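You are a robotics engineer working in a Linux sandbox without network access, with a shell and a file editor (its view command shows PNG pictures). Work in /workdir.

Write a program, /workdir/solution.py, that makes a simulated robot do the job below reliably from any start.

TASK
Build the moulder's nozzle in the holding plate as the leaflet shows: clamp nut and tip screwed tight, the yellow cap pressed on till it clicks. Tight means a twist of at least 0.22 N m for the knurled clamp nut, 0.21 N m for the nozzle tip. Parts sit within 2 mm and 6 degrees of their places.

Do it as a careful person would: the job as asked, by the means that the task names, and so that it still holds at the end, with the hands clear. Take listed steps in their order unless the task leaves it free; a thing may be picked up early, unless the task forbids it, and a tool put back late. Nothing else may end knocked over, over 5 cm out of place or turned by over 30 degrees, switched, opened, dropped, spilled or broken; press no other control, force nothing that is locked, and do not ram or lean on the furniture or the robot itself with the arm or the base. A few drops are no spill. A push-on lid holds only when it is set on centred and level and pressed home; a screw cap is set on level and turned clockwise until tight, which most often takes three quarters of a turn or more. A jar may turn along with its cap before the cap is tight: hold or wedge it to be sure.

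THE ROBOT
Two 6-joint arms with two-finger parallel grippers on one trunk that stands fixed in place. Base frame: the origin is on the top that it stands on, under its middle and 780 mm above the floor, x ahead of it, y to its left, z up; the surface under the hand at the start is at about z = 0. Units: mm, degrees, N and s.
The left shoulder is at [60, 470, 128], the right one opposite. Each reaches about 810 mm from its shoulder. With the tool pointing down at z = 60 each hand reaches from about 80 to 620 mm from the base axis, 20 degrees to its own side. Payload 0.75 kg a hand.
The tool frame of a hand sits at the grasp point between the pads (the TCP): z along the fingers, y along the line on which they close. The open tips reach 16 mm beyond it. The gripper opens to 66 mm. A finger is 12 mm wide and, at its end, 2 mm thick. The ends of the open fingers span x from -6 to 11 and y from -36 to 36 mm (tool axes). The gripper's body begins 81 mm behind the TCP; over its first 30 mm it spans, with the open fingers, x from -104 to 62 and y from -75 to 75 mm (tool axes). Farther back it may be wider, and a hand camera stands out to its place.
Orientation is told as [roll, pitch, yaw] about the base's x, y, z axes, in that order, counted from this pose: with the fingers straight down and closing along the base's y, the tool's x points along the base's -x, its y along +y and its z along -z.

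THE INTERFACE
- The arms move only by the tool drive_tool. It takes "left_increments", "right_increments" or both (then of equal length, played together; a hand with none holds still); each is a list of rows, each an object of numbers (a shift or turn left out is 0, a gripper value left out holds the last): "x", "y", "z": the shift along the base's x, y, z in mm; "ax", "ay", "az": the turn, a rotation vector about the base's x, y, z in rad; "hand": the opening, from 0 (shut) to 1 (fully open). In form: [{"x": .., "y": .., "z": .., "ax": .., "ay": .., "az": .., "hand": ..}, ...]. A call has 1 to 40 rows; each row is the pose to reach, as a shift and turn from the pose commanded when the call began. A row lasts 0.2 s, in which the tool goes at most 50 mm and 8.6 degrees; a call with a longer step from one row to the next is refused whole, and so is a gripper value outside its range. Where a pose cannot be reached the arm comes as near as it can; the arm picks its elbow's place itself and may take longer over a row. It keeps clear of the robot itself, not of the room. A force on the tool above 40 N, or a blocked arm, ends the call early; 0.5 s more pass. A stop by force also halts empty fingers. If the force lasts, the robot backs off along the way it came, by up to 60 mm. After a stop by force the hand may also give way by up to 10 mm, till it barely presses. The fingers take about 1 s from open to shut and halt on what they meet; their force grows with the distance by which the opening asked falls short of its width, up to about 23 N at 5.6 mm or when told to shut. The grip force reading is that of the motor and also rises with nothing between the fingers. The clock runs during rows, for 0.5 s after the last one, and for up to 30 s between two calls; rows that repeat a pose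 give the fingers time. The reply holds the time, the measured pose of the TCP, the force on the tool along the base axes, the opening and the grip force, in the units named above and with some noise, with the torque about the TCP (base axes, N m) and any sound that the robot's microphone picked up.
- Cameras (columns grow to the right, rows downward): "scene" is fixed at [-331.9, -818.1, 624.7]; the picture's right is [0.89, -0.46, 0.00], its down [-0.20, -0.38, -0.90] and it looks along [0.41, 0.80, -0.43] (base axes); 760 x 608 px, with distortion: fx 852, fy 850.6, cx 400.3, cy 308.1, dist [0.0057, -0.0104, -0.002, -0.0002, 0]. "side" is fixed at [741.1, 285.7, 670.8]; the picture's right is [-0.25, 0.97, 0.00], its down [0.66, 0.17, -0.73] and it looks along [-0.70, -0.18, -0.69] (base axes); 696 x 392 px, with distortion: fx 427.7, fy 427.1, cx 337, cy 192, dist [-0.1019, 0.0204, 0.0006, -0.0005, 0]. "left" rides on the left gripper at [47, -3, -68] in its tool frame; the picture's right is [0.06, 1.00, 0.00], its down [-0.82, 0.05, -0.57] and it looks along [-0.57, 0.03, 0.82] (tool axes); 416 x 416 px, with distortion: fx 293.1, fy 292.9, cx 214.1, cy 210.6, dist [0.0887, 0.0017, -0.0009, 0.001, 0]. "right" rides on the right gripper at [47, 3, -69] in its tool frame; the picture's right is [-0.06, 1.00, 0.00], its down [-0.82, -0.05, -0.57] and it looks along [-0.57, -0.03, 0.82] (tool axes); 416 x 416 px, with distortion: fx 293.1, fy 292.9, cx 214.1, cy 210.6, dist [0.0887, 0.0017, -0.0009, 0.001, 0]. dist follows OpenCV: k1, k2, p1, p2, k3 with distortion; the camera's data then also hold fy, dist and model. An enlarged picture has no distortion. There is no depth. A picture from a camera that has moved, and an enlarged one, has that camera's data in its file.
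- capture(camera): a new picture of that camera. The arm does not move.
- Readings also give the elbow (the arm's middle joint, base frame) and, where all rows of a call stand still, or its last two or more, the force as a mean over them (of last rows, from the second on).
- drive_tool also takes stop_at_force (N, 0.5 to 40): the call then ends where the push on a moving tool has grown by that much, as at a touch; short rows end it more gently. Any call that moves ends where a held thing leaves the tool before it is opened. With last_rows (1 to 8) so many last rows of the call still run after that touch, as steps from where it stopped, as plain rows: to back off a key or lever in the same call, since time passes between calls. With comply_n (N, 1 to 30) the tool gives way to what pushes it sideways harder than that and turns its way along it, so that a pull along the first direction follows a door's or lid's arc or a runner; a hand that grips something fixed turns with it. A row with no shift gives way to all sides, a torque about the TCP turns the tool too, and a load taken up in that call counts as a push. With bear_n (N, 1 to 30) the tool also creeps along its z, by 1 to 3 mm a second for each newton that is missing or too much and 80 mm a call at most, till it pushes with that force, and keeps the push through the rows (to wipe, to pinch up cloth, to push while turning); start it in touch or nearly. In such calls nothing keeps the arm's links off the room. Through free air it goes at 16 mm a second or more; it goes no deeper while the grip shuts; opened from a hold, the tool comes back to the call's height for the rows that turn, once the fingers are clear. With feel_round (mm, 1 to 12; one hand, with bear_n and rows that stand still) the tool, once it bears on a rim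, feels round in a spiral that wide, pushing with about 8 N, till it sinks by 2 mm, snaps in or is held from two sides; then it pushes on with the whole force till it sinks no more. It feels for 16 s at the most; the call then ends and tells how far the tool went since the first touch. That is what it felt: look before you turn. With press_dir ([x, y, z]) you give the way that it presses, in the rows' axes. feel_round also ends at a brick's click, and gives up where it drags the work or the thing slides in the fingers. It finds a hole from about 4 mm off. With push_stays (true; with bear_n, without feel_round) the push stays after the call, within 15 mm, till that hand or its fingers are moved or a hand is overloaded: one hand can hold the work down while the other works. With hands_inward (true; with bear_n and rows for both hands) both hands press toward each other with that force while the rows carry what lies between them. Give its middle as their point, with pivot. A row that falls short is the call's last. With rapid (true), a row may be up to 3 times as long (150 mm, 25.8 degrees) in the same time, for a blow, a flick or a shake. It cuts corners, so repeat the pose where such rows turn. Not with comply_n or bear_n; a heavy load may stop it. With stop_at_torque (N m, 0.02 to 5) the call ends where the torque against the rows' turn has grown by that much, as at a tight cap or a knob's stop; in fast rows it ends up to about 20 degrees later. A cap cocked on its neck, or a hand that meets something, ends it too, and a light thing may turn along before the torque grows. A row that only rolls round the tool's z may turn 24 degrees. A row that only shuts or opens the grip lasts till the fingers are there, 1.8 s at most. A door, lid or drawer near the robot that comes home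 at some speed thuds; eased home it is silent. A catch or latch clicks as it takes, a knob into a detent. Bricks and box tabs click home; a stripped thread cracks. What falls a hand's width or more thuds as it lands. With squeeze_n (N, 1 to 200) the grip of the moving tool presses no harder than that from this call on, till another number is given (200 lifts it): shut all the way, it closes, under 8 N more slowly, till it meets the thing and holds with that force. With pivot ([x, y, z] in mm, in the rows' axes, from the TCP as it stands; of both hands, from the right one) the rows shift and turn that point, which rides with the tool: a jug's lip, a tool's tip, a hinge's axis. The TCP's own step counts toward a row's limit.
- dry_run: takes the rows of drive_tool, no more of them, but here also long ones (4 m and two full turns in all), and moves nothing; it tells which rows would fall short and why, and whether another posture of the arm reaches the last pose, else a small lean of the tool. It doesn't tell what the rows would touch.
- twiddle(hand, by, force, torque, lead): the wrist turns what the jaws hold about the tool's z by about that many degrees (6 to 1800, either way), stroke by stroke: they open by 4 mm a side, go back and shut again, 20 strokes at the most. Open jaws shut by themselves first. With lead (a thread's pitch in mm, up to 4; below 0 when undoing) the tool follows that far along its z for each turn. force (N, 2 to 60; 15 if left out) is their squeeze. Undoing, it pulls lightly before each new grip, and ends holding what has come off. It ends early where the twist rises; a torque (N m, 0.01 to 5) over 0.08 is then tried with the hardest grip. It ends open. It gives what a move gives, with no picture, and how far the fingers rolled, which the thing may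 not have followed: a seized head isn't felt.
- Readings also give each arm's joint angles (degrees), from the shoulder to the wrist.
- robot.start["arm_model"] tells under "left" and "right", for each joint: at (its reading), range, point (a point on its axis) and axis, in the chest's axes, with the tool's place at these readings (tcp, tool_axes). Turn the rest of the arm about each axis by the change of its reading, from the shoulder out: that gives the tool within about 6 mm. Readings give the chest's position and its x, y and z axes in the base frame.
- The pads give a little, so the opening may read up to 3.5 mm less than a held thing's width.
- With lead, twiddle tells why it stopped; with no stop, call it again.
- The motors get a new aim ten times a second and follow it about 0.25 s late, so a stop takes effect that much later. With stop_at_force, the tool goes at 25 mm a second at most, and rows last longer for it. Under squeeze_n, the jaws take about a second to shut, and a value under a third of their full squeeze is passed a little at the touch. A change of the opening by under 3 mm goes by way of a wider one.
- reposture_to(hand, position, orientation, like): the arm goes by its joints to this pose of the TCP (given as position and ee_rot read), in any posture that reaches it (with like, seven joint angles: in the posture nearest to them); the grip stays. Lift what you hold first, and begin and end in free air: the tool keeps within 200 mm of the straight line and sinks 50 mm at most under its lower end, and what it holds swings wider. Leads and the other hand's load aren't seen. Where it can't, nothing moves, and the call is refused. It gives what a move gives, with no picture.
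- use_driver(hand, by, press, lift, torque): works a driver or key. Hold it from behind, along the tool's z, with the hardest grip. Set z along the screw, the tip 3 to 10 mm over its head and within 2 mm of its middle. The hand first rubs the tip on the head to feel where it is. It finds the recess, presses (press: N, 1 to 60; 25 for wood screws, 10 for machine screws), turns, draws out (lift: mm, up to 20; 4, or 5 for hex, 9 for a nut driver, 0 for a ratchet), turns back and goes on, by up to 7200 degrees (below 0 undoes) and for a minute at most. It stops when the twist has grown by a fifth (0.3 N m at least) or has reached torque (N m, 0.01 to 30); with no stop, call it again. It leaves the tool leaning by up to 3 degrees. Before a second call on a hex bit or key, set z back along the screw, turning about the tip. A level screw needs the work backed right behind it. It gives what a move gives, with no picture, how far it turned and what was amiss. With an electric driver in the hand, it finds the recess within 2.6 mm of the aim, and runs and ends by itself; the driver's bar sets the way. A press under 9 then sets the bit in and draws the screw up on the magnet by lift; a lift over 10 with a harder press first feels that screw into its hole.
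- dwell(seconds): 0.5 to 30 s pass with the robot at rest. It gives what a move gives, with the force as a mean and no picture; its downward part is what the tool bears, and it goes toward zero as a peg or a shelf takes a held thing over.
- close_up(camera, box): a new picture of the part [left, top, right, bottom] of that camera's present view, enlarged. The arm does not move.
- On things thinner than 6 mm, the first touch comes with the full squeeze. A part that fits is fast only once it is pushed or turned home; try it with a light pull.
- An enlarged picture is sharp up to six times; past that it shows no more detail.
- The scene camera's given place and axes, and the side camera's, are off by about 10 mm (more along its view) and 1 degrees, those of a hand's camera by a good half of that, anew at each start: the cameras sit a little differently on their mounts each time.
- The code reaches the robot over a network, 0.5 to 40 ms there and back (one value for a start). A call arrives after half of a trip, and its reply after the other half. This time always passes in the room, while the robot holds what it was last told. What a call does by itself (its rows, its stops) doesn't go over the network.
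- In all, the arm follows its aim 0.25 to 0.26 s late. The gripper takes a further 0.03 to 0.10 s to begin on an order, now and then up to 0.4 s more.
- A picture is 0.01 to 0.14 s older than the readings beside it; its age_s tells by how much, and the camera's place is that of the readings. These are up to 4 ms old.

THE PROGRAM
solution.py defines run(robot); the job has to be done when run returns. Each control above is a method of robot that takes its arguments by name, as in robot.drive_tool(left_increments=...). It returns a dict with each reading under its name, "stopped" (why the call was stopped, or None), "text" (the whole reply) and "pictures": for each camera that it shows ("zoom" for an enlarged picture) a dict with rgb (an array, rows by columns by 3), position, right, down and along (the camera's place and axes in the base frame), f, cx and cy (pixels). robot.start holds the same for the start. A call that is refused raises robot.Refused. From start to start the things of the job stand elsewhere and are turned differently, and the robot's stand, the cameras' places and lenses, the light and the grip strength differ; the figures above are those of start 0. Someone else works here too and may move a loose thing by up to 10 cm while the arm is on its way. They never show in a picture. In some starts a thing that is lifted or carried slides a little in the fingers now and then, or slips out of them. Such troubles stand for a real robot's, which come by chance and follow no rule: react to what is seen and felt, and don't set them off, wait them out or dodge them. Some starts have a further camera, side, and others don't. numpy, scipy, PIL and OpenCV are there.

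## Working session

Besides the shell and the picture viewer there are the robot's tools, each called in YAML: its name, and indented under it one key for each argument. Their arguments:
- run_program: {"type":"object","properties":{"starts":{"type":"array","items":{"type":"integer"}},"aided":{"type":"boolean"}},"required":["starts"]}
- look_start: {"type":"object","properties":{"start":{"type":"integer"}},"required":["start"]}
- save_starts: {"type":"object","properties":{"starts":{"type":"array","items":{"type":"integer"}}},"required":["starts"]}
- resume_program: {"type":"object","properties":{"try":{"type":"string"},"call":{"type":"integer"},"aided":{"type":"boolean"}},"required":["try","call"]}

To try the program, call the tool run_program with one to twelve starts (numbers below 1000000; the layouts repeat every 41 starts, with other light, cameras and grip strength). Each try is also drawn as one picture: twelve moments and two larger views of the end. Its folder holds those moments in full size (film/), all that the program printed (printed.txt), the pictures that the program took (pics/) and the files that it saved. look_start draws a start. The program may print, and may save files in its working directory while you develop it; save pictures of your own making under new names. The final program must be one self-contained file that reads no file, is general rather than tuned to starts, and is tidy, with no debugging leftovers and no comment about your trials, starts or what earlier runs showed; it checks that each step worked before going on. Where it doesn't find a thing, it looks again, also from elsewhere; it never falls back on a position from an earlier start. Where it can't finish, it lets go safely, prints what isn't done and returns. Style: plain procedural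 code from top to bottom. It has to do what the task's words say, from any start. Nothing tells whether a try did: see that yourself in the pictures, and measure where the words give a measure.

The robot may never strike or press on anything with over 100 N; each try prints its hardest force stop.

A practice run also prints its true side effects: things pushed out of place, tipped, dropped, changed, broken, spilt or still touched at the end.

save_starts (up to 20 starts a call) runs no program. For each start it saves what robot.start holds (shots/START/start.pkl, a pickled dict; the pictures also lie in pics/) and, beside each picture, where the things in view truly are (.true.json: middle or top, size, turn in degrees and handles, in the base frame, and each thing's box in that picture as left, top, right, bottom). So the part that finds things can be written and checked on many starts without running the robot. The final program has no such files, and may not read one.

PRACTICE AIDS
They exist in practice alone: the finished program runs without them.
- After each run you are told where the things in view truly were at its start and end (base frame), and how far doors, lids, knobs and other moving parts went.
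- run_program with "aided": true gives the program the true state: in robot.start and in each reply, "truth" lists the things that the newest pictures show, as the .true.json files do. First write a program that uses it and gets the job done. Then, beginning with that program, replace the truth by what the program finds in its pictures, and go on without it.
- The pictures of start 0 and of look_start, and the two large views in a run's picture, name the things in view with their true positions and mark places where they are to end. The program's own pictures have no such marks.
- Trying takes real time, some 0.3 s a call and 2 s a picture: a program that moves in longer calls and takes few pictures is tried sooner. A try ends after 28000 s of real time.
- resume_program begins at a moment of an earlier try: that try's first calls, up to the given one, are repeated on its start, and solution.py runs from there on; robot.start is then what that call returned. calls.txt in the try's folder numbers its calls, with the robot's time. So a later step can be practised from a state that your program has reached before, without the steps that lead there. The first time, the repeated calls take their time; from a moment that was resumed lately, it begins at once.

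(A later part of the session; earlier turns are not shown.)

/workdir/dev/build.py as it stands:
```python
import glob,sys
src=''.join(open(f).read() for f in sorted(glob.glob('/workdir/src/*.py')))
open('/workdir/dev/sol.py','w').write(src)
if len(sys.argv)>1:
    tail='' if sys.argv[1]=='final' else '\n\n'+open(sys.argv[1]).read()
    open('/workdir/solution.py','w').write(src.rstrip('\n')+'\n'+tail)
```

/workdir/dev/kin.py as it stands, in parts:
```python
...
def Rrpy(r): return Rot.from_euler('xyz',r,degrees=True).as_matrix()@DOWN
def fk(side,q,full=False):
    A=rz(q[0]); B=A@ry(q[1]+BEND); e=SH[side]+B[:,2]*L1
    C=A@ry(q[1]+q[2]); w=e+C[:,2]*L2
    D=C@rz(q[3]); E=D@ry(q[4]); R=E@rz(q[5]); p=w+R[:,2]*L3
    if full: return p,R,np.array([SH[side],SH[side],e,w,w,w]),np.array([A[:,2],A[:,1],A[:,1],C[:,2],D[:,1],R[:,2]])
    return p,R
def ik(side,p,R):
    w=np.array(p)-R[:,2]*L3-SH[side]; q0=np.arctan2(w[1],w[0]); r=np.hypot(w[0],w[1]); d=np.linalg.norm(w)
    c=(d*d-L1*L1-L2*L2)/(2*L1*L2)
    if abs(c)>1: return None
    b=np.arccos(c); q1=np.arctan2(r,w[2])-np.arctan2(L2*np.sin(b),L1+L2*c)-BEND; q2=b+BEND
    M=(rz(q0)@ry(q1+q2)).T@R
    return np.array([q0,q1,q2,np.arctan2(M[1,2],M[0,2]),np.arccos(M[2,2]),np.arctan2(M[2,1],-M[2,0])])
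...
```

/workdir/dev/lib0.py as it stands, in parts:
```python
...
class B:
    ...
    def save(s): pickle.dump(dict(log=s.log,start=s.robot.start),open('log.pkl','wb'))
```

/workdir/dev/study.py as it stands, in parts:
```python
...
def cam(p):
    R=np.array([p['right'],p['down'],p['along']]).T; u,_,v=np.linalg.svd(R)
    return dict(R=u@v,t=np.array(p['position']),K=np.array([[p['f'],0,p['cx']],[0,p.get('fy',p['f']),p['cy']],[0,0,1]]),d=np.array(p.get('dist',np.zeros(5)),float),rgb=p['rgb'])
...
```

run_program:
  starts: [0,2,3,4,6,14,15,16,18,19,30,36]
  aided: true

```text
start 0: the program ran to its end; ended at 59 s after 63 calls; force stops 0; side effects: none; picture: runs/010_start0/film.png
truly, at the start (base frame, mm): holding plate middle [274.0, 104.0, 16.0], turned -91.0 degrees; nozzle body middle [87.0, -123.0, 15.0], turned 94.0 degrees; melt filter middle [359.0, 38.0, 8.0], turned -89.0 degrees; mixing element middle [107.0, -80.0, 9.0], turned 68.0 degrees; mixing element middle [309.0, -47.0, 17.0], turned -1.0 degrees; mixing element middle [228.0, -10.0, 17.0], turned -16.0 degrees; mixing element middle [126.0, 88.0, 9.0], turned -11.0 degrees; insulating ring middle [220.0, 245.0, 13.0], turned -90.0 degrees; heater band middle [220.0, 398.0, 15.0], turned -149.0 degrees; heater band middle [306.0, 312.0, 18.0], turned 3.0 degrees; sensor ring middle [290.0, 239.0, 13.0], turned 180.0 degrees; heater band middle [360.0, 343.0, 18.0], turned 0.0 degrees; copper sealing ring middle [168.0, 145.0, 4.0], turned 142.0 degrees; knurled clamp nut middle [360.0, 245.0, 14.0], turned -90.0 degrees; nozzle tip middle [52.0, 109.0, 18.0], turned -101.0 degrees; tip cap middle [253.0, -132.0, 16.0], turned -16.0 degrees
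truly, at the end (base frame, mm): holding plate middle [274.0, 104.0, 16.0], turned -91.0 degrees; nozzle body middle [87.0, -123.0, 15.0], turned 94.0 degrees; melt filter middle [359.0, 38.0, 8.0], turned -89.0 degrees; mixing element middle [107.0, -80.0, 9.0], turned 68.0 degrees; mixing element middle [309.0, -47.0, 17.0], turned -1.0 degrees; mixing element middle [228.0, -10.0, 17.0], turned -16.0 degrees; mixing element middle [126.0, 88.0, 9.0], turned -11.0 degrees; insulating ring middle [220.0, 245.0, 13.0], turned -90.0 degrees; heater band middle [220.0, 398.0, 15.0], turned -149.0 degrees; heater band middle [306.0, 312.0, 18.0], turned 3.0 degrees; sensor ring middle [290.0, 239.0, 13.0], turned 180.0 degrees; heater band middle [360.0, 343.0, 18.0], turned 0.0 degrees; copper sealing ring middle [168.0, 145.0, 4.0], turned 142.0 degrees; knurled clamp nut middle [360.0, 245.0, 14.0], turned -90.0 degrees; nozzle tip middle [52.0, 109.0, 18.0], turned -101.0 degrees; tip cap middle [253.0, -132.0, 16.0], turned -16.0 degrees

start 2: the program ran to its end; ended at 61 s after 66 calls; force stops 0; side effects: none; picture: runs/010_start2/film.png
truly, at the start (base frame, mm): holding plate middle [249.0, 1.0, 16.0], turned -28.0 degrees; nozzle body middle [280.0, -153.0, 72.0], turned -108.0 degrees; melt filter middle [121.0, 142.0, 8.0], turned 40.0 degrees; mixing element middle [298.0, -221.0, 17.0], turned -107.0 degrees; mixing element middle [357.0, -136.0, 17.0], turned -117.0 degrees; mixing element middle [152.0, -251.0, 8.0], turned 93.0 degrees; mixing element middle [386.0, -198.0, 17.0], turned -55.0 degrees; insulating ring middle [220.0, 145.0, 13.0], turned -90.0 degrees; heater band middle [229.0, 350.0, 10.0], turned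 174.0 degrees; heater band middle [288.0, 243.0, 18.0], turned 0.0 degrees; sensor ring middle [290.0, 139.0, 13.0], turned 180.0 degrees; heater band middle [218.0, 230.0, 18.0], turned 154.0 degrees; copper sealing ring middle [74.0, 109.0, 4.0], turned 47.0 degrees; knurled clamp nut middle [360.0, 145.0, 14.0], turned -90.0 degrees; nozzle tip middle [80.0, -112.0, 18.0], turned 103.0 degrees; tip cap middle [366.0, -60.0, 8.0], turned 42.0 degrees
truly, at the end (base frame, mm): holding plate middle [249.0, 1.0, 16.0], turned -28.0 degrees; nozzle body middle [280.0, -153.0, 72.0], turned -108.0 degrees; melt filter middle [121.0, 142.0, 8.0], turned 40.0 degrees; mixing element middle [298.0, -221.0, 17.0], turned -107.0 degrees; mixing element middle [357.0, -136.0, 17.0], turned -117.0 degrees; mixing element middle [152.0, -251.0, 8.0], turned 93.0 degrees; mixing element middle [386.0, -198.0, 17.0], turned -55.0 degrees; insulating ring middle [220.0, 145.0, 13.0], turned -90.0 degrees; heater band middle [229.0, 350.0, 10.0], turned 174.0 degrees; heater band middle [288.0, 243.0, 18.0], turned 0.0 degrees; sensor ring middle [290.0, 139.0, 13.0], turned 180.0 degrees; heater band middle [218.0, 230.0, 18.0], turned 154.0 degrees; copper sealing ring middle [74.0, 109.0, 4.0], turned 47.0 degrees; knurled clamp nut middle [360.0, 145.0, 14.0], turned -90.0 degrees; nozzle tip middle [80.0, -112.0, 18.0], turned 103.0 degrees; tip cap middle [366.0, -60.0, 8.0], turned 42.0 degrees

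start 3: the program ran to its end; ended at 67 s after 72 calls; force stops 0; side effects: none; picture: runs/010_start3/film.png
truly, at the start (base frame, mm): holding plate middle [302.0, 14.0, 16.0], turned -180.0 degrees; nozzle body middle [176.0, -218.0, 72.0], turned -71.0 degrees; melt filter middle [81.0, 212.0, 8.0], turned -91.0 degrees; mixing element middle [98.0, 158.0, 9.0], turned -62.0 degrees; mixing element middle [31.0, -101.0, 9.0], turned 136.0 degrees; mixing element middle [219.0, -171.0, 17.0], turned 73.0 degrees; mixing element middle [235.0, -108.0, 17.0], turned 2.0 degrees; insulating ring middle [223.0, 172.0, 13.0], turned 125.0 degrees; heater band middle [216.0, 243.0, 18.0], turned 0.0 degrees; heater band middle [230.0, 345.0, 10.0], turned -142.0 degrees; sensor ring middle [290.0, 139.0, 13.0], turned 180.0 degrees; heater band middle [323.0, 251.0, 18.0], turned -119.0 degrees; copper sealing ring middle [302.0, -188.0, 12.0], turned -4.0 degrees; knurled clamp nut middle [360.0, 145.0, 14.0], turned -90.0 degrees; nozzle tip middle [347.0, -104.0, 26.0], turned 18.0 degrees; tip cap middle [254.0, -270.0, 16.0], turned -80.0 degrees
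truly, at the end (base frame, mm): holding plate middle [302.0, 14.0, 16.0], turned -180.0 degrees; nozzle body middle [176.0, -218.0, 72.0], turned -71.0 degrees; melt filter middle [81.0, 212.0, 8.0], turned -91.0 degrees; mixing element middle [98.0, 158.0, 9.0], turned -62.0 degrees; mixing element middle [31.0, -101.0, 9.0], turned 136.0 degrees; mixing element middle [219.0, -171.0, 17.0], turned 73.0 degrees; mixing element middle [235.0, -108.0, 17.0], turned 2.0 degrees; insulating ring middle [223.0, 172.0, 13.0], turned 125.0 degrees; heater band middle [216.0, 243.0, 18.0], turned 0.0 degrees; heater band middle [230.0, 345.0, 10.0], turned -142.0 degrees; sensor ring middle [290.0, 139.0, 13.0], turned 180.0 degrees; heater band middle [323.0, 251.0, 18.0], turned -119.0 degrees; copper sealing ring middle [302.0, -188.0, 12.0], turned -4.0 degrees; knurled clamp nut middle [360.0, 145.0, 14.0], turned -90.0 degrees; nozzle tip middle [347.0, -104.0, 26.0], turned 18.0 degrees; tip cap middle [254.0, -270.0, 16.0], turned -80.0 degrees

start 4: the program ran to its end; ended at 59 s after 64 calls; force stops 0; side effects: none; picture: runs/010_start4/film.png
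truly, at the start (base frame, mm): holding plate middle [285.0, 0.0, 16.0], turned -90.0 degrees; nozzle body middle [181.0, -27.0, 64.0], turned -178.0 degrees; melt filter middle [275.0, -101.0, 16.0], turned 11.0 degrees; mixing element middle [139.0, 35.0, 9.0], turned 164.0 degrees; mixing element middle [182.0, -149.0, 17.0], turned -134.0 degrees; mixing element middle [149.0, -203.0, 8.0], turned -89.0 degrees; mixing element middle [344.0, -99.0, 17.0], turned 173.0 degrees; insulating ring middle [216.0, 176.0, 13.0], turned 47.0 degrees; heater band middle [219.0, 245.0, 18.0], turned 88.0 degrees; heater band middle [288.0, 243.0, 18.0], turned 0.0 degrees; sensor ring middle [243.0, 344.0, 5.0], turned -175.0 degrees; heater band middle [360.0, 243.0, 18.0], turned 0.0 degrees; copper sealing ring middle [398.0, -143.0, 10.0], turned -180.0 degrees; knurled clamp nut middle [360.0, 145.0, 14.0], turned -90.0 degrees; nozzle tip middle [320.0, -194.0, 26.0], turned -5.0 degrees; tip cap middle [117.0, -72.0, 8.0], turned 120.0 degrees
truly, at the end (base frame, mm): holding plate middle [285.0, 0.0, 16.0], turned -90.0 degrees; nozzle body middle [181.0, -27.0, 64.0], turned -178.0 degrees; melt filter middle [275.0, -101.0, 16.0], turned 11.0 degrees; mixing element middle [139.0, 35.0, 9.0], turned 164.0 degrees; mixing element middle [182.0, -149.0, 17.0], turned -134.0 degrees; mixing element middle [149.0, -203.0, 8.0], turned -89.0 degrees; mixing element middle [344.0, -99.0, 17.0], turned 173.0 degrees; insulating ring middle [216.0, 176.0, 13.0], turned 47.0 degrees; heater band middle [219.0, 245.0, 18.0], turned 88.0 degrees; heater band middle [288.0, 243.0, 18.0], turned 0.0 degrees; sensor ring middle [243.0, 344.0, 5.0], turned -175.0 degrees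; heater band middle [360.0, 243.0, 18.0], turned 0.0 degrees; copper sealing ring middle [398.0, -143.0, 10.0], turned -180.0 degrees; knurled clamp nut middle [360.0, 145.0, 14.0], turned -90.0 degrees; nozzle tip middle [320.0, -194.0, 26.0], turned -5.0 degrees; tip cap middle [117.0, -72.0, 8.0], turned 120.0 degrees

start 6: the program ran to its end; ended at 67 s after 72 calls; force stops 0; side effects: none; picture: runs/010_start6/film.png
truly, at the start (base frame, mm): holding plate middle [279.0, 102.0, 16.0], turned -89.0 degrees; nozzle body middle [126.0, 146.0, 64.0], turned -58.0 degrees; melt filter middle [186.0, 201.0, 16.0], turned 41.0 degrees; mixing element middle [128.0, 224.0, 9.0], turned -47.0 degrees; mixing element middle [415.0, -38.0, 8.0], turned 93.0 degrees; mixing element middle [405.0, -81.0, 8.0], turned 90.0 degrees; mixing element middle [340.0, -141.0, 17.0], turned 116.0 degrees; insulating ring middle [234.0, 283.0, 13.0], turned 93.0 degrees; heater band middle [216.0, 343.0, 18.0], turned 0.0 degrees; heater band middle [288.0, 343.0, 18.0], turned 0.0 degrees; sensor ring middle [285.0, 219.0, 13.0], turned -63.0 degrees; heater band middle [360.0, 343.0, 18.0], turned 0.0 degrees; copper sealing ring middle [178.0, -51.0, 12.0], turned 66.0 degrees; knurled clamp nut middle [360.0, 245.0, 14.0], turned -90.0 degrees; nozzle tip middle [161.0, -139.0, 23.0], turned 107.0 degrees; tip cap middle [65.0, 73.0, 8.0], turned -10.0 degrees
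truly, at the end (base frame, mm): holding plate middle [279.0, 102.0, 16.0], turned -89.0 degrees; nozzle body middle [126.0, 146.0, 64.0], turned -58.0 degrees; melt filter middle [186.0, 201.0, 16.0], turned 41.0 degrees; mixing element middle [128.0, 224.0, 9.0], turned -47.0 degrees; mixing element middle [415.0, -38.0, 8.0], turned 93.0 degrees; mixing element middle [405.0, -81.0, 8.0], turned 90.0 degrees; mixing element middle [340.0, -141.0, 17.0], turned 116.0 degrees; insulating ring middle [234.0, 283.0, 13.0], turned 93.0 degrees; heater band middle [216.0, 343.0, 18.0], turned 0.0 degrees; heater band middle [288.0, 343.0, 18.0], turned 0.0 degrees; sensor ring middle [285.0, 219.0, 13.0], turned -63.0 degrees; heater band middle [360.0, 343.0, 18.0], turned 0.0 degrees; copper sealing ring middle [178.0, -51.0, 12.0], turned 66.0 degrees; knurled clamp nut middle [360.0, 245.0, 14.0], turned -90.0 degrees; nozzle tip middle [161.0, -139.0, 23.0], turned 107.0 degrees; tip cap middle [65.0, 73.0, 8.0], turned -10.0 degrees

start 14: the program ran to its end; ended at 68 s after 72 calls; force stops 0; side effects: none; picture: runs/010_start14/film.png
truly, at the start (base frame, mm): holding plate middle [285.0, 0.0, 16.0], turned -90.0 degrees; nozzle body middle [436.0, -280.0, 38.0], turned -148.0 degrees; melt filter middle [76.0, -108.0, 8.0], turned 36.0 degrees; mixing element middle [327.0, -99.0, 17.0], turned 60.0 degrees; mixing element middle [251.0, -141.0, 17.0], turned -87.0 degrees; mixing element middle [88.0, 60.0, 9.0], turned 4.0 degrees; mixing element middle [332.0, -142.0, 17.0], turned -34.0 degrees; insulating ring middle [223.0, 118.0, 13.0], turned 39.0 degrees; heater band middle [216.0, 243.0, 18.0], turned 0.0 degrees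; heater band middle [288.0, 243.0, 18.0], turned 0.0 degrees; sensor ring middle [290.0, 139.0, 13.0], turned 180.0 degrees; heater band middle [360.0, 243.0, 18.0], turned 0.0 degrees; copper sealing ring middle [140.0, -135.0, 4.0], turned 121.0 degrees; knurled clamp nut middle [360.0, 145.0, 14.0], turned -90.0 degrees; nozzle tip middle [114.0, 106.0, 18.0], turned -91.0 degrees; tip cap middle [370.0, 3.0, 8.0], turned 45.0 degrees
truly, at the end (base frame, mm): holding plate middle [285.0, 0.0, 16.0], turned -90.0 degrees; nozzle body middle [436.0, -280.0, 38.0], turned -148.0 degrees; melt filter middle [76.0, -108.0, 8.0], turned 36.0 degrees; mixing element middle [327.0, -99.0, 17.0], turned 60.0 degrees; mixing element middle [251.0, -141.0, 17.0], turned -87.0 degrees; mixing element middle [88.0, 60.0, 9.0], turned 4.0 degrees; mixing element middle [332.0, -142.0, 17.0], turned -34.0 degrees; insulating ring middle [223.0, 118.0, 13.0], turned 39.0 degrees; heater band middle [216.0, 243.0, 18.0], turned 0.0 degrees; heater band middle [288.0, 243.0, 18.0], turned 0.0 degrees; sensor ring middle [290.0, 139.0, 13.0], turned 180.0 degrees; heater band middle [360.0, 243.0, 18.0], turned 0.0 degrees; copper sealing ring middle [140.0, -135.0, 4.0], turned 121.0 degrees; knurled clamp nut middle [360.0, 145.0, 14.0], turned -90.0 degrees; nozzle tip middle [114.0, 106.0, 18.0], turned -91.0 degrees; tip cap middle [370.0, 3.0, 8.0], turned 45.0 degrees

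start 15: the program ran to its end; ended at 66 s after 72 calls; force stops 0; side effects: none; picture: runs/010_start15/film.png
truly, at the start (base frame, mm): holding plate middle [279.0, 4.0, 16.0], turned -93.0 degrees; nozzle body middle [414.0, -146.0, 69.0], turned 89.0 degrees; melt filter middle [184.0, 55.0, 8.0], turned -175.0 degrees; mixing element middle [137.0, 68.0, 9.0], turned -146.0 degrees; mixing element middle [176.0, 132.0, 17.0], turned 28.0 degrees; mixing element middle [293.0, -108.0, 17.0], turned 37.0 degrees; mixing element middle [384.0, -248.0, 17.0], turned -31.0 degrees; insulating ring middle [220.0, 145.0, 13.0], turned -90.0 degrees; heater band middle [220.0, 207.0, 18.0], turned 162.0 degrees; heater band middle [288.0, 243.0, 18.0], turned 0.0 degrees; sensor ring middle [226.0, 320.0, 5.0], turned -66.0 degrees; heater band middle [360.0, 243.0, 18.0], turned 0.0 degrees; copper sealing ring middle [197.0, -164.0, 12.0], turned 121.0 degrees; knurled clamp nut middle [283.0, 137.0, 14.0], turned -3.0 degrees; nozzle tip middle [192.0, -264.0, 26.0], turned 115.0 degrees; tip cap middle [177.0, 11.0, 8.0], turned 107.0 degrees
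truly, at the end (base frame, mm): holding plate middle [279.0, 4.0, 16.0], turned -93.0 degrees; nozzle body middle [414.0, -146.0, 69.0], turned 89.0 degrees; melt filter middle [184.0, 55.0, 8.0], turned -175.0 degrees; mixing element middle [137.0, 68.0, 9.0], turned -146.0 degrees; mixing element middle [176.0, 132.0, 17.0], turned 28.0 degrees; mixing element middle [293.0, -108.0, 17.0], turned 37.0 degrees; mixing element middle [384.0, -248.0, 17.0], turned -31.0 degrees; insulating ring middle [220.0, 145.0, 13.0], turned -90.0 degrees; heater band middle [220.0, 207.0, 18.0], turned 162.0 degrees; heater band middle [288.0, 243.0, 18.0], turned 0.0 degrees; sensor ring middle [226.0, 320.0, 5.0], turned -66.0 degrees; heater band middle [360.0, 243.0, 18.0], turned 0.0 degrees; copper sealing ring middle [197.0, -164.0, 12.0], turned 121.0 degrees; knurled clamp nut middle [283.0, 137.0, 14.0], turned -3.0 degrees; nozzle tip middle [192.0, -264.0, 26.0], turned 115.0 degrees; tip cap middle [177.0, 11.0, 8.0], turned 107.0 degrees

start 16: the program ran to its end; ended at 66 s after 71 calls; force stops 0; side effects: none; picture: runs/010_start16/film.png
truly, at the start (base frame, mm): holding plate middle [282.0, 10.0, 16.0], turned -90.0 degrees; nozzle body middle [131.0, -56.0, 64.0], turned -13.0 degrees; melt filter middle [364.0, 105.0, 16.0], turned 109.0 degrees; mixing element middle [365.0, -50.0, 9.0], turned -47.0 degrees; mixing element middle [57.0, -244.0, 9.0], turned -49.0 degrees; mixing element middle [268.0, -165.0, 17.0], turned -156.0 degrees; mixing element middle [360.0, -238.0, 17.0], turned -13.0 degrees; insulating ring middle [221.0, 162.0, 13.0], turned -105.0 degrees; heater band middle [216.0, 243.0, 18.0],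 turned 0.0 degrees; heater band middle [296.0, 229.0, 18.0], turned 102.0 degrees; sensor ring middle [290.0, 139.0, 13.0], turned 180.0 degrees; heater band middle [360.0, 243.0, 18.0], turned 0.0 degrees; copper sealing ring middle [120.0, 126.0, 4.0], turned -162.0 degrees; knurled clamp nut middle [237.0, 329.0, 6.0], turned -14.0 degrees; nozzle tip middle [404.0, -190.0, 23.0], turned -44.0 degrees; tip cap middle [158.0, -215.0, 9.0], turned -87.0 degrees
truly, at the end (base frame, mm): holding plate middle [282.0, 10.0, 16.0], turned -90.0 degrees; nozzle body middle [131.0, -56.0, 64.0], turned -13.0 degrees; melt filter middle [364.0, 105.0, 16.0], turned 109.0 degrees; mixing element middle [365.0, -50.0, 9.0], turned -47.0 degrees; mixing element middle [57.0, -244.0, 9.0], turned -49.0 degrees; mixing element middle [268.0, -165.0, 17.0], turned -156.0 degrees; mixing element middle [360.0, -238.0, 17.0], turned -13.0 degrees; insulating ring middle [221.0, 162.0, 13.0], turned -105.0 degrees; heater band middle [216.0, 243.0, 18.0], turned 0.0 degrees; heater band middle [296.0, 229.0, 18.0], turned 102.0 degrees; sensor ring middle [290.0, 139.0, 13.0], turned 180.0 degrees; heater band middle [360.0, 243.0, 18.0], turned 0.0 degrees; copper sealing ring middle [120.0, 126.0, 4.0], turned -162.0 degrees; knurled clamp nut middle [237.0, 329.0, 6.0], turned -14.0 degrees; nozzle tip middle [404.0, -190.0, 23.0], turned -44.0 degrees; tip cap middle [158.0, -215.0, 9.0], turned -87.0 degrees

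start 18: the program ran to its end; ended at 66 s after 69 calls; force stops 0; side effects: none; picture: runs/010_start18/film.png
truly, at the start (base frame, mm): holding plate middle [285.0, 200.0, 16.0], turned -90.0 degrees; nozzle body middle [445.0, -64.0, 61.0], turned 172.0 degrees; melt filter middle [36.0, 127.0, 8.0], turned 28.0 degrees; mixing element middle [209.0, -31.0, 17.0], turned 17.0 degrees; mixing element middle [357.0, 21.0, 17.0], turned -178.0 degrees; mixing element middle [192.0, 177.0, 9.0], turned 129.0 degrees; mixing element middle [371.0, 264.0, 9.0], turned -101.0 degrees; insulating ring middle [220.0, 345.0, 13.0], turned -90.0 degrees; heater band middle [216.0, 443.0, 18.0], turned 0.0 degrees; heater band middle [288.0, 443.0, 18.0], turned 0.0 degrees; sensor ring middle [290.0, 339.0, 13.0], turned -180.0 degrees; heater band middle [360.0, 443.0, 18.0], turned 0.0 degrees; copper sealing ring middle [186.0, 19.0, 12.0], turned -84.0 degrees; knurled clamp nut middle [360.0, 345.0, 14.0], turned -90.0 degrees; nozzle tip middle [296.0, 12.0, 26.0], turned 141.0 degrees; tip cap middle [62.0, 215.0, 8.0], turned -25.0 degrees
truly, at the end (base frame, mm): holding plate middle [285.0, 200.0, 16.0], turned -90.0 degrees; nozzle body middle [445.0, -64.0, 61.0], turned 172.0 degrees; melt filter middle [36.0, 127.0, 8.0], turned 28.0 degrees; mixing element middle [209.0, -31.0, 17.0], turned 17.0 degrees; mixing element middle [357.0, 21.0, 17.0], turned -178.0 degrees; mixing element middle [192.0, 177.0, 9.0], turned 129.0 degrees; mixing element middle [371.0, 264.0, 9.0], turned -101.0 degrees; insulating ring middle [220.0, 345.0, 13.0], turned -90.0 degrees; heater band middle [216.0, 443.0, 18.0], turned 0.0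 degrees; heater band middle [288.0, 443.0, 18.0], turned 0.0 degrees; sensor ring middle [290.0, 339.0, 13.0], turned -180.0 degrees; heater band middle [360.0, 443.0, 18.0], turned 0.0 degrees; copper sealing ring middle [186.0, 19.0, 12.0], turned -84.0 degrees; knurled clamp nut middle [360.0, 345.0, 14.0], turned -90.0 degrees; nozzle tip middle [296.0, 12.0, 26.0], turned 141.0 degrees; tip cap middle [62.0, 215.0, 8.0], turned -25.0 degrees

start 19: the program ran to its end; ended at 63 s after 69 calls; force stops 0; side effects: none; picture: runs/010_start19/film.png
truly, at the start (base frame, mm): holding plate middle [277.0, -6.0, 16.0], turned -88.0 degrees; nozzle body middle [99.0, -116.0, 64.0], turned 106.0 degrees; melt filter middle [225.0, 194.0, 16.0], turned -74.0 degrees; mixing element middle [81.0, 82.0, 9.0], turned 90.0 degrees; mixing element middle [409.0, -221.0, 8.0], turned 90.0 degrees; mixing element middle [158.0, 7.0, 9.0], turned -72.0 degrees; mixing element middle [175.0, -39.0, 9.0], turned -55.0 degrees; insulating ring middle [220.0, 145.0, 13.0], turned -90.0 degrees; heater band middle [216.0, 243.0, 18.0], turned 0.0 degrees; heater band middle [288.0, 243.0, 18.0], turned 0.0 degrees; sensor ring middle [290.0, 139.0, 13.0], turned 180.0 degrees; heater band middle [360.0, 243.0, 18.0], turned 0.0 degrees; copper sealing ring middle [161.0, -268.0, 8.0], turned -130.0 degrees; knurled clamp nut middle [360.0, 145.0, 14.0], turned -90.0 degrees; nozzle tip middle [157.0, -182.0, 22.0], turned 168.0 degrees; tip cap middle [254.0, -181.0, 16.0], turned 163.0 degrees
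truly, at the end (base frame, mm): holding plate middle [277.0, -6.0, 16.0], turned -88.0 degrees; nozzle body middle [99.0, -116.0, 64.0], turned 106.0 degrees; melt filter middle [225.0, 194.0, 16.0], turned -74.0 degrees; mixing element middle [81.0, 82.0, 9.0], turned 90.0 degrees; mixing element middle [409.0, -221.0, 8.0], turned 90.0 degrees; mixing element middle [158.0, 7.0, 9.0], turned -72.0 degrees; mixing element middle [175.0, -39.0, 9.0], turned -55.0 degrees; insulating ring middle [220.0, 145.0, 13.0], turned -90.0 degrees; heater band middle [216.0, 243.0, 18.0], turned 0.0 degrees; heater band middle [288.0, 243.0, 18.0], turned 0.0 degrees; sensor ring middle [290.0, 139.0, 13.0], turned 180.0 degrees; heater band middle [360.0, 243.0, 18.0], turned 0.0 degrees; copper sealing ring middle [161.0, -268.0, 8.0], turned -130.0 degrees; knurled clamp nut middle [360.0, 145.0, 14.0], turned -90.0 degrees; nozzle tip middle [157.0, -182.0, 22.0], turned 168.0 degrees; tip cap middle [254.0, -181.0, 16.0], turned 163.0 degrees

start 30: the program ran to its end; ended at 68 s after 72 calls; force stops 0; side effects: none; picture: runs/010_start30/film.png
truly, at the start (base frame, mm): holding plate middle [296.0, 5.0, 16.0], turned 16.0 degrees; nozzle body middle [350.0, -130.0, 72.0], turned -90.0 degrees; melt filter middle [413.0, -236.0, 8.0], turned 91.0 degrees; mixing element middle [86.0, -255.0, 9.0], turned 6.0 degrees; mixing element middle [39.0, -72.0, 9.0], turned -74.0 degrees; mixing element middle [244.0, -78.0, 8.0], turned 1.0 degrees; mixing element middle [260.0, -219.0, 17.0], turned 121.0 degrees; insulating ring middle [220.0, 145.0, 13.0], turned -90.0 degrees; heater band middle [224.0, 330.0, 10.0], turned 157.0 degrees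; heater band middle [275.0, 226.0, 18.0], turned -99.0 degrees; sensor ring middle [290.0, 139.0, 13.0], turned 180.0 degrees; heater band middle [360.0, 243.0, 18.0], turned 0.0 degrees; copper sealing ring middle [100.0, -207.0, 4.0], turned -73.0 degrees; knurled clamp nut middle [360.0, 145.0, 14.0], turned -90.0 degrees; nozzle tip middle [319.0, -259.0, 26.0], turned 96.0 degrees; tip cap middle [277.0, -141.0, 16.0], turned -107.0 degrees
truly, at the end (base frame, mm): holding plate middle [296.0, 5.0, 16.0], turned 16.0 degrees; nozzle body middle [350.0, -130.0, 72.0], turned -90.0 degrees; melt filter middle [413.0, -236.0, 8.0], turned 91.0 degrees; mixing element middle [86.0, -255.0, 9.0], turned 6.0 degrees; mixing element middle [39.0, -72.0, 9.0], turned -74.0 degrees; mixing element middle [244.0, -78.0, 8.0], turned 1.0 degrees; mixing element middle [260.0, -219.0, 17.0], turned 121.0 degrees; insulating ring middle [220.0, 145.0, 13.0], turned -90.0 degrees; heater band middle [224.0, 330.0, 10.0], turned 157.0 degrees; heater band middle [275.0, 226.0, 18.0], turned -99.0 degrees; sensor ring middle [290.0, 139.0, 13.0], turned 180.0 degrees; heater band middle [360.0, 243.0, 18.0], turned 0.0 degrees; copper sealing ring middle [100.0, -207.0, 4.0], turned -73.0 degrees; knurled clamp nut middle [360.0, 145.0, 14.0], turned -90.0 degrees; nozzle tip middle [319.0, -259.0, 26.0], turned 96.0 degrees; tip cap middle [277.0, -141.0, 16.0], turned -107.0 degrees

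start 36: the program ran to its end; ended at 67 s after 72 calls; force stops 0; side effects: none; picture: runs/010_start36/film.png
truly, at the start (base frame, mm): holding plate middle [285.0, 200.0, 16.0], turned -90.0 degrees; nozzle body middle [89.0, -3.0, 64.0], turned 147.0 degrees; melt filter middle [192.0, 258.0, 8.0], turned 108.0 degrees; mixing element middle [183.0, 141.0, 9.0], turned 104.0 degrees; mixing element middle [155.0, 209.0, 9.0], turned -40.0 degrees; mixing element middle [290.0, 81.0, 17.0], turned -153.0 degrees; mixing element middle [301.0, -11.0, 17.0], turned -108.0 degrees; insulating ring middle [214.0, 374.0, 13.0], turned -152.0 degrees; heater band middle [228.0, 495.0, 15.0], turned -86.0 degrees; heater band middle [302.0, 400.0, 18.0], turned 0.0 degrees; sensor ring middle [290.0, 339.0, 13.0], turned 180.0 degrees; heater band middle [360.0, 443.0, 18.0], turned 0.0 degrees; copper sealing ring middle [245.0, 71.0, 12.0], turned 88.0 degrees; knurled clamp nut middle [360.0, 345.0, 14.0], turned -90.0 degrees; nozzle tip middle [350.0, 5.0, 26.0], turned -90.0 degrees; tip cap middle [38.0, 177.0, 8.0], turned 44.0 degrees
truly, at the end (base frame, mm): holding plate middle [285.0, 200.0, 16.0], turned -90.0 degrees; nozzle body middle [89.0, -3.0, 64.0], turned 147.0 degrees; melt filter middle [192.0, 258.0, 8.0], turned 108.0 degrees; mixing element middle [183.0, 141.0, 9.0], turned 104.0 degrees; mixing element middle [155.0, 209.0, 9.0], turned -40.0 degrees; mixing element middle [290.0, 81.0, 17.0], turned -153.0 degrees; mixing element middle [301.0, -11.0, 17.0], turned -108.0 degrees; insulating ring middle [214.0, 374.0, 13.0], turned -152.0 degrees; heater band middle [228.0, 495.0, 15.0], turned -86.0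 degrees; heater band middle [302.0, 400.0, 18.0], turned 0.0 degrees; sensor ring middle [290.0, 339.0, 13.0], turned 180.0 degrees; heater band middle [360.0, 443.0, 18.0], turned 0.0 degrees; copper sealing ring middle [245.0, 71.0, 12.0], turned 88.0 degrees; knurled clamp nut middle [360.0, 345.0, 14.0], turned -90.0 degrees; nozzle tip middle [350.0, 5.0, 26.0], turned -90.0 degrees; tip cap middle [38.0, 177.0, 8.0], turned 44.0 degrees
```

```bash
cd /workdir; for d in runs/010_*; do tail -1 $d/log.txt; done; head -1 runs/010_start{0,2,3}/log.txt
```

```text
1797948985.9367573 83.37518501281738 59.2
1797948954.1047342 96.40198302268982 68.4
1797948952.4769752 94.6061704158783 66.4
1797948952.9920914 94.5505166053772 66.1
1797948927.3902645 93.57381105422974 65.8
1797948986.603289 85.36976480484009 63.4
1797948927.3906193 85.2296233177185 61.3
1797948985.6196237 89.13917922973633 67.3
1797948926.9586146 94.74281072616577 68.1
1797948985.1228337 90.4924259185791 67.3
1797948928.5577822 82.66487860679626 59.5
1797948953.2302516 95.12663960456848 67.3
==> runs/010_start0/log.txt <==
[([2.2, 0.3, 1.0, 0.4, 0.5, 0.9], [1.1, 1.6, -1.3]), ([1.0, 1.0, 1.2, 2.2, 1.9, 1.8], [0.7, 1.8, 0.5]), ([0.1], [0.4, 0.8, 0.2]), ([1.3, 0.3], [0.7, -0.5, 0.3]), ([1.4, 0.8, 2.3, 1.6, 0.5, 2.0], [1.4, -1.3, 2.9]), ([0.3, 0.9, 0.4, 0.5, 1.0, 1.1], [0.4, -1.5, 0.7])]

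==> runs/010_start2/log.txt <==
[([1.4, 0.7, 0.7, 1.9, 2.1, 2.0], [-0.4, 1.4, -0.8]), ([0.8, 1.4, 0.6, 0.5, 2.2, 2.1], [1.1, -0.9, 0.4]), ([1.8, 0.8, 0.8, 0.8, 0.5, 1.0], [-0.4, 1.1, 3.7]), ([0.4, 0.3], [-0.2, -0.4, 1.7]), ([0.2, 1.2, 0.4, 0.2], [0.9, 0.1, 1.7]), ([1.0, 0.6, 0.9, 1.7, 0.7, 0.4], [0.8, 1.3, 1.4])]

==> runs/010_start3/log.txt <==
[([3.0, 0.9, 1.0, 0.8, 0.7, 0.1], [0.7, 1.1, 1.9]), ([1.0, 1.0, 2.6, 1.4, 0.9, 0.8], [0.7, -0.4, 1.4]), ([1.5, 1.5, 0.7, 2.1, 0.9, 2.5], [1.2, 2.0, 4.4]), ([1.5, 1.7, 0.9, 0.6, 0.4, 1.5], [-0.4, -1.6, -1.0]), ([0.9, 1.6, 1.3, 1.6, 2.3, 1.2], [-0.5, -0.1, 2.7]), ([0.7, 2.3, 1.2, 4.2, 2.3, 1.5], [2.3, -2.1, 0.3])]
```

```bash
cd /workdir; ls . src dev
python3 - <<'E'
import sys,pickle; sys.path.insert(0,'dev')
import numpy as np, kin
from PIL import Image, ImageDraw
rec=pickle.load(open('runs/009_start14/rec.pkl','rb'))
M=Image.new('RGB',(1600,900),'white'); D=ImageDraw.Draw(M)
for col,(h,R) in enumerate((('left',rec[:80]),('right',rec[80:]))):
    C=np.degrees([kin.ik(h,*c[h]) for c,r in R]); Q=np.degrees([kin.ik(h,r[h+'_position'],kin.Rrpy(r[h+'_ee_rot'])) for c,r in R])
    for j in range(6):
        e=(C-Q)[:,j]; e-=np.median(e); dq=np.diff(Q[:,j]); x0=col*800+(j%2)*400+200; y0=(j//2)*300+150
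        D.line([x0-190,y0,x0+190,y0],fill='gray'); D.line([x0,y0-140,x0,y0+140],fill='gray'); D.text((x0-190,y0-140),f'{h} j{j+1} x:dq 80px/deg y:cmd-q 120px/deg',fill='black')
        for k,(a,b) in enumerate(zip(dq,e[1:])):
            D.ellipse([x0+a*80-2,y0-b*120-2,x0+a*80+2,y0-b*120+2],fill='blue' if abs(C[k+1]-C[k]).sum()>1e-6 else 'red')
M.save('dev/m1.png')
E
```

```text
.:
dev
pics
runs
shots
solution.py
src
start0

dev:
__pycache__
build.py
kin.py
lib0.py
m1.png
m2.png
meas.py
mont.py
poses.pkl
sol.py
stats.py
study.py
study2.py
study3.py
t_survey.py
truth.py

src:
10_arm.py
20_pictures.py
```

View /workdir/dev/m1.png

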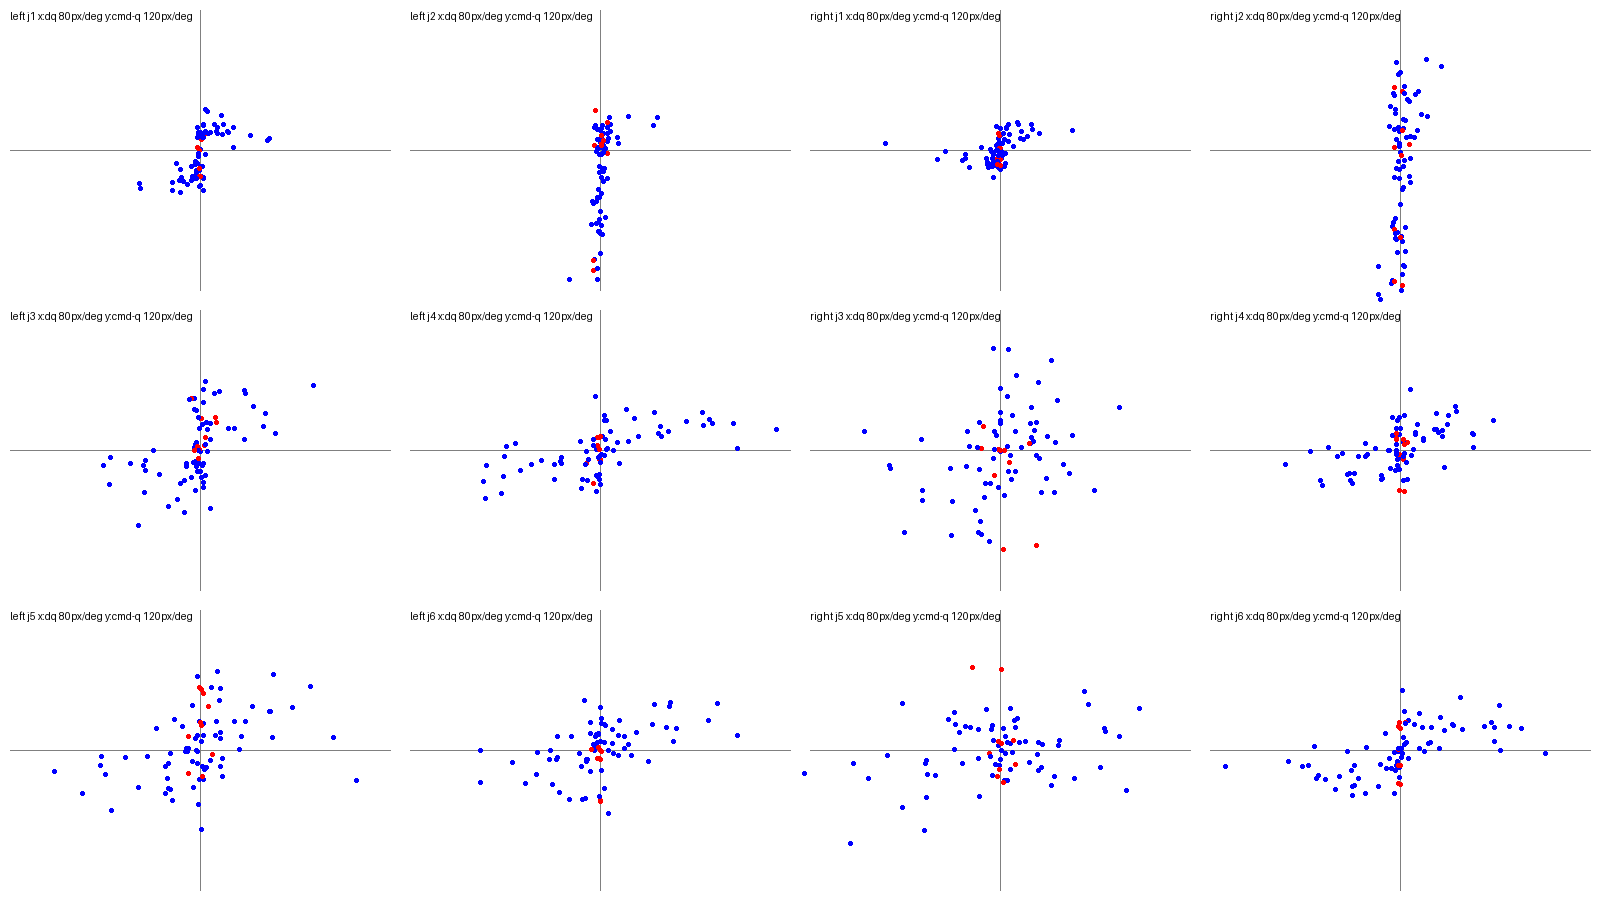

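```bash
cd /workdir; python3 - <<'E'
import sys,pickle; sys.path.insert(0,'dev')
import numpy as np, kin
from study import cam
from scipy.spatial.transform import Rotation as Rot
np.set_printoptions(precision=2,suppress=True,linewidth=200)
def qj(h,r):
    a=np.array(r[h+'_joint angles'])[[0,1,3,4,5,6]]
    return np.radians(a*([-1,1,1,-1,1,-1] if h=='left' else 1))
rec=pickle.load(open('runs/009_start14/rec.pkl','rb'))
from PIL import Image, ImageDraw
M=Image.new('RGB',(1600,900),'white'); D=ImageDraw.Draw(M)
for col,(h,R) in enumerate((('left',rec[:80]),('right',rec[80:]))):
    E=[]
    for c,r in R:
        p,A=kin.fk(h,qj(h,r)); E.append(np.r_[r[h+'_position']-p,np.degrees(Rot.from_matrix(kin.Rrpy(r[h+'_ee_rot'])@A.T).as_rotvec())])
    E=np.array(E); print(h,'pose-fk(joints)',E.mean(0),E.std(0),np.diff(E,axis=0).std(0)/1.41)
    C=np.degrees([kin.ik(h,*c[h]) for c,r in R]); Q=np.degrees([qj(h,r) for c,r in R])
    for j in range(6):
        y0=j*150+75
        for V,colr in((C[:,j]-C[:,j].mean(),'red'),(Q[:,j]-Q[:,j].mean(),'blue')):
            D.line([(col*800+10*k,y0-v*32) for k,v in enumerate(V)],fill=colr)
M.save('dev/m1.png')
L=pickle.load(open('runs/007_start12/log.pkl','rb'))['log']
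for h in('right','left'):
    A=[];B=[]
    for l in L:
        if l['cam']!=h: continue
        c=cam(l['pic']); r=l['read']
        for o,(p,R) in((A,kin.fk(h,qj(h,r))),(B,(np.array(r[h+'_position']),kin.Rrpy(r[h+'_ee_rot'])))):
            o.append(np.r_[(c['t']-p)@R,Rot.from_matrix(R.T@c['R']).as_euler('xyz',degrees=True)])
    print(h,'cam vs joints',np.std(A,0),'cam vs pose',np.std(B,0))
print([l['read']['chest position'] for l in L[:8]])
E
```

```text
left pose-fk(joints) [ 0.1  -0.04 -0.02 -0.01 -0.04  0.06] [0.26 0.19 0.27 0.05 0.04 0.05] [0.22 0.18 0.24 0.05 0.04 0.05]
right pose-fk(joints) [ 0.13  0.01  0.06  0.01 -0.05 -0.04] [0.3  0.21 0.31 0.05 0.04 0.05] [0.23 0.18 0.29 0.05 0.04 0.04]
right cam vs joints [0.36 0.38 0.3  0.06 0.08 0.05] cam vs pose [0.34 0.4  0.17 0.05 0.08 0.03]
left cam vs joints [0.26 0.38 0.26 0.07 0.06 0.04] cam vs pose [0.26 0.37 0.16 0.07 0.05 0.03]
[[0.0, -0.1, 127.9], [0.0, -0.1, 127.9], [0.0, -0.1, 127.9], [0.0, -0.1, 127.9], [0.0, -0.1, 127.9], [0.0, -0.1, 127.9], [0.0, -0.1, 127.9], [0.0, -0.1, 127.9]]
```

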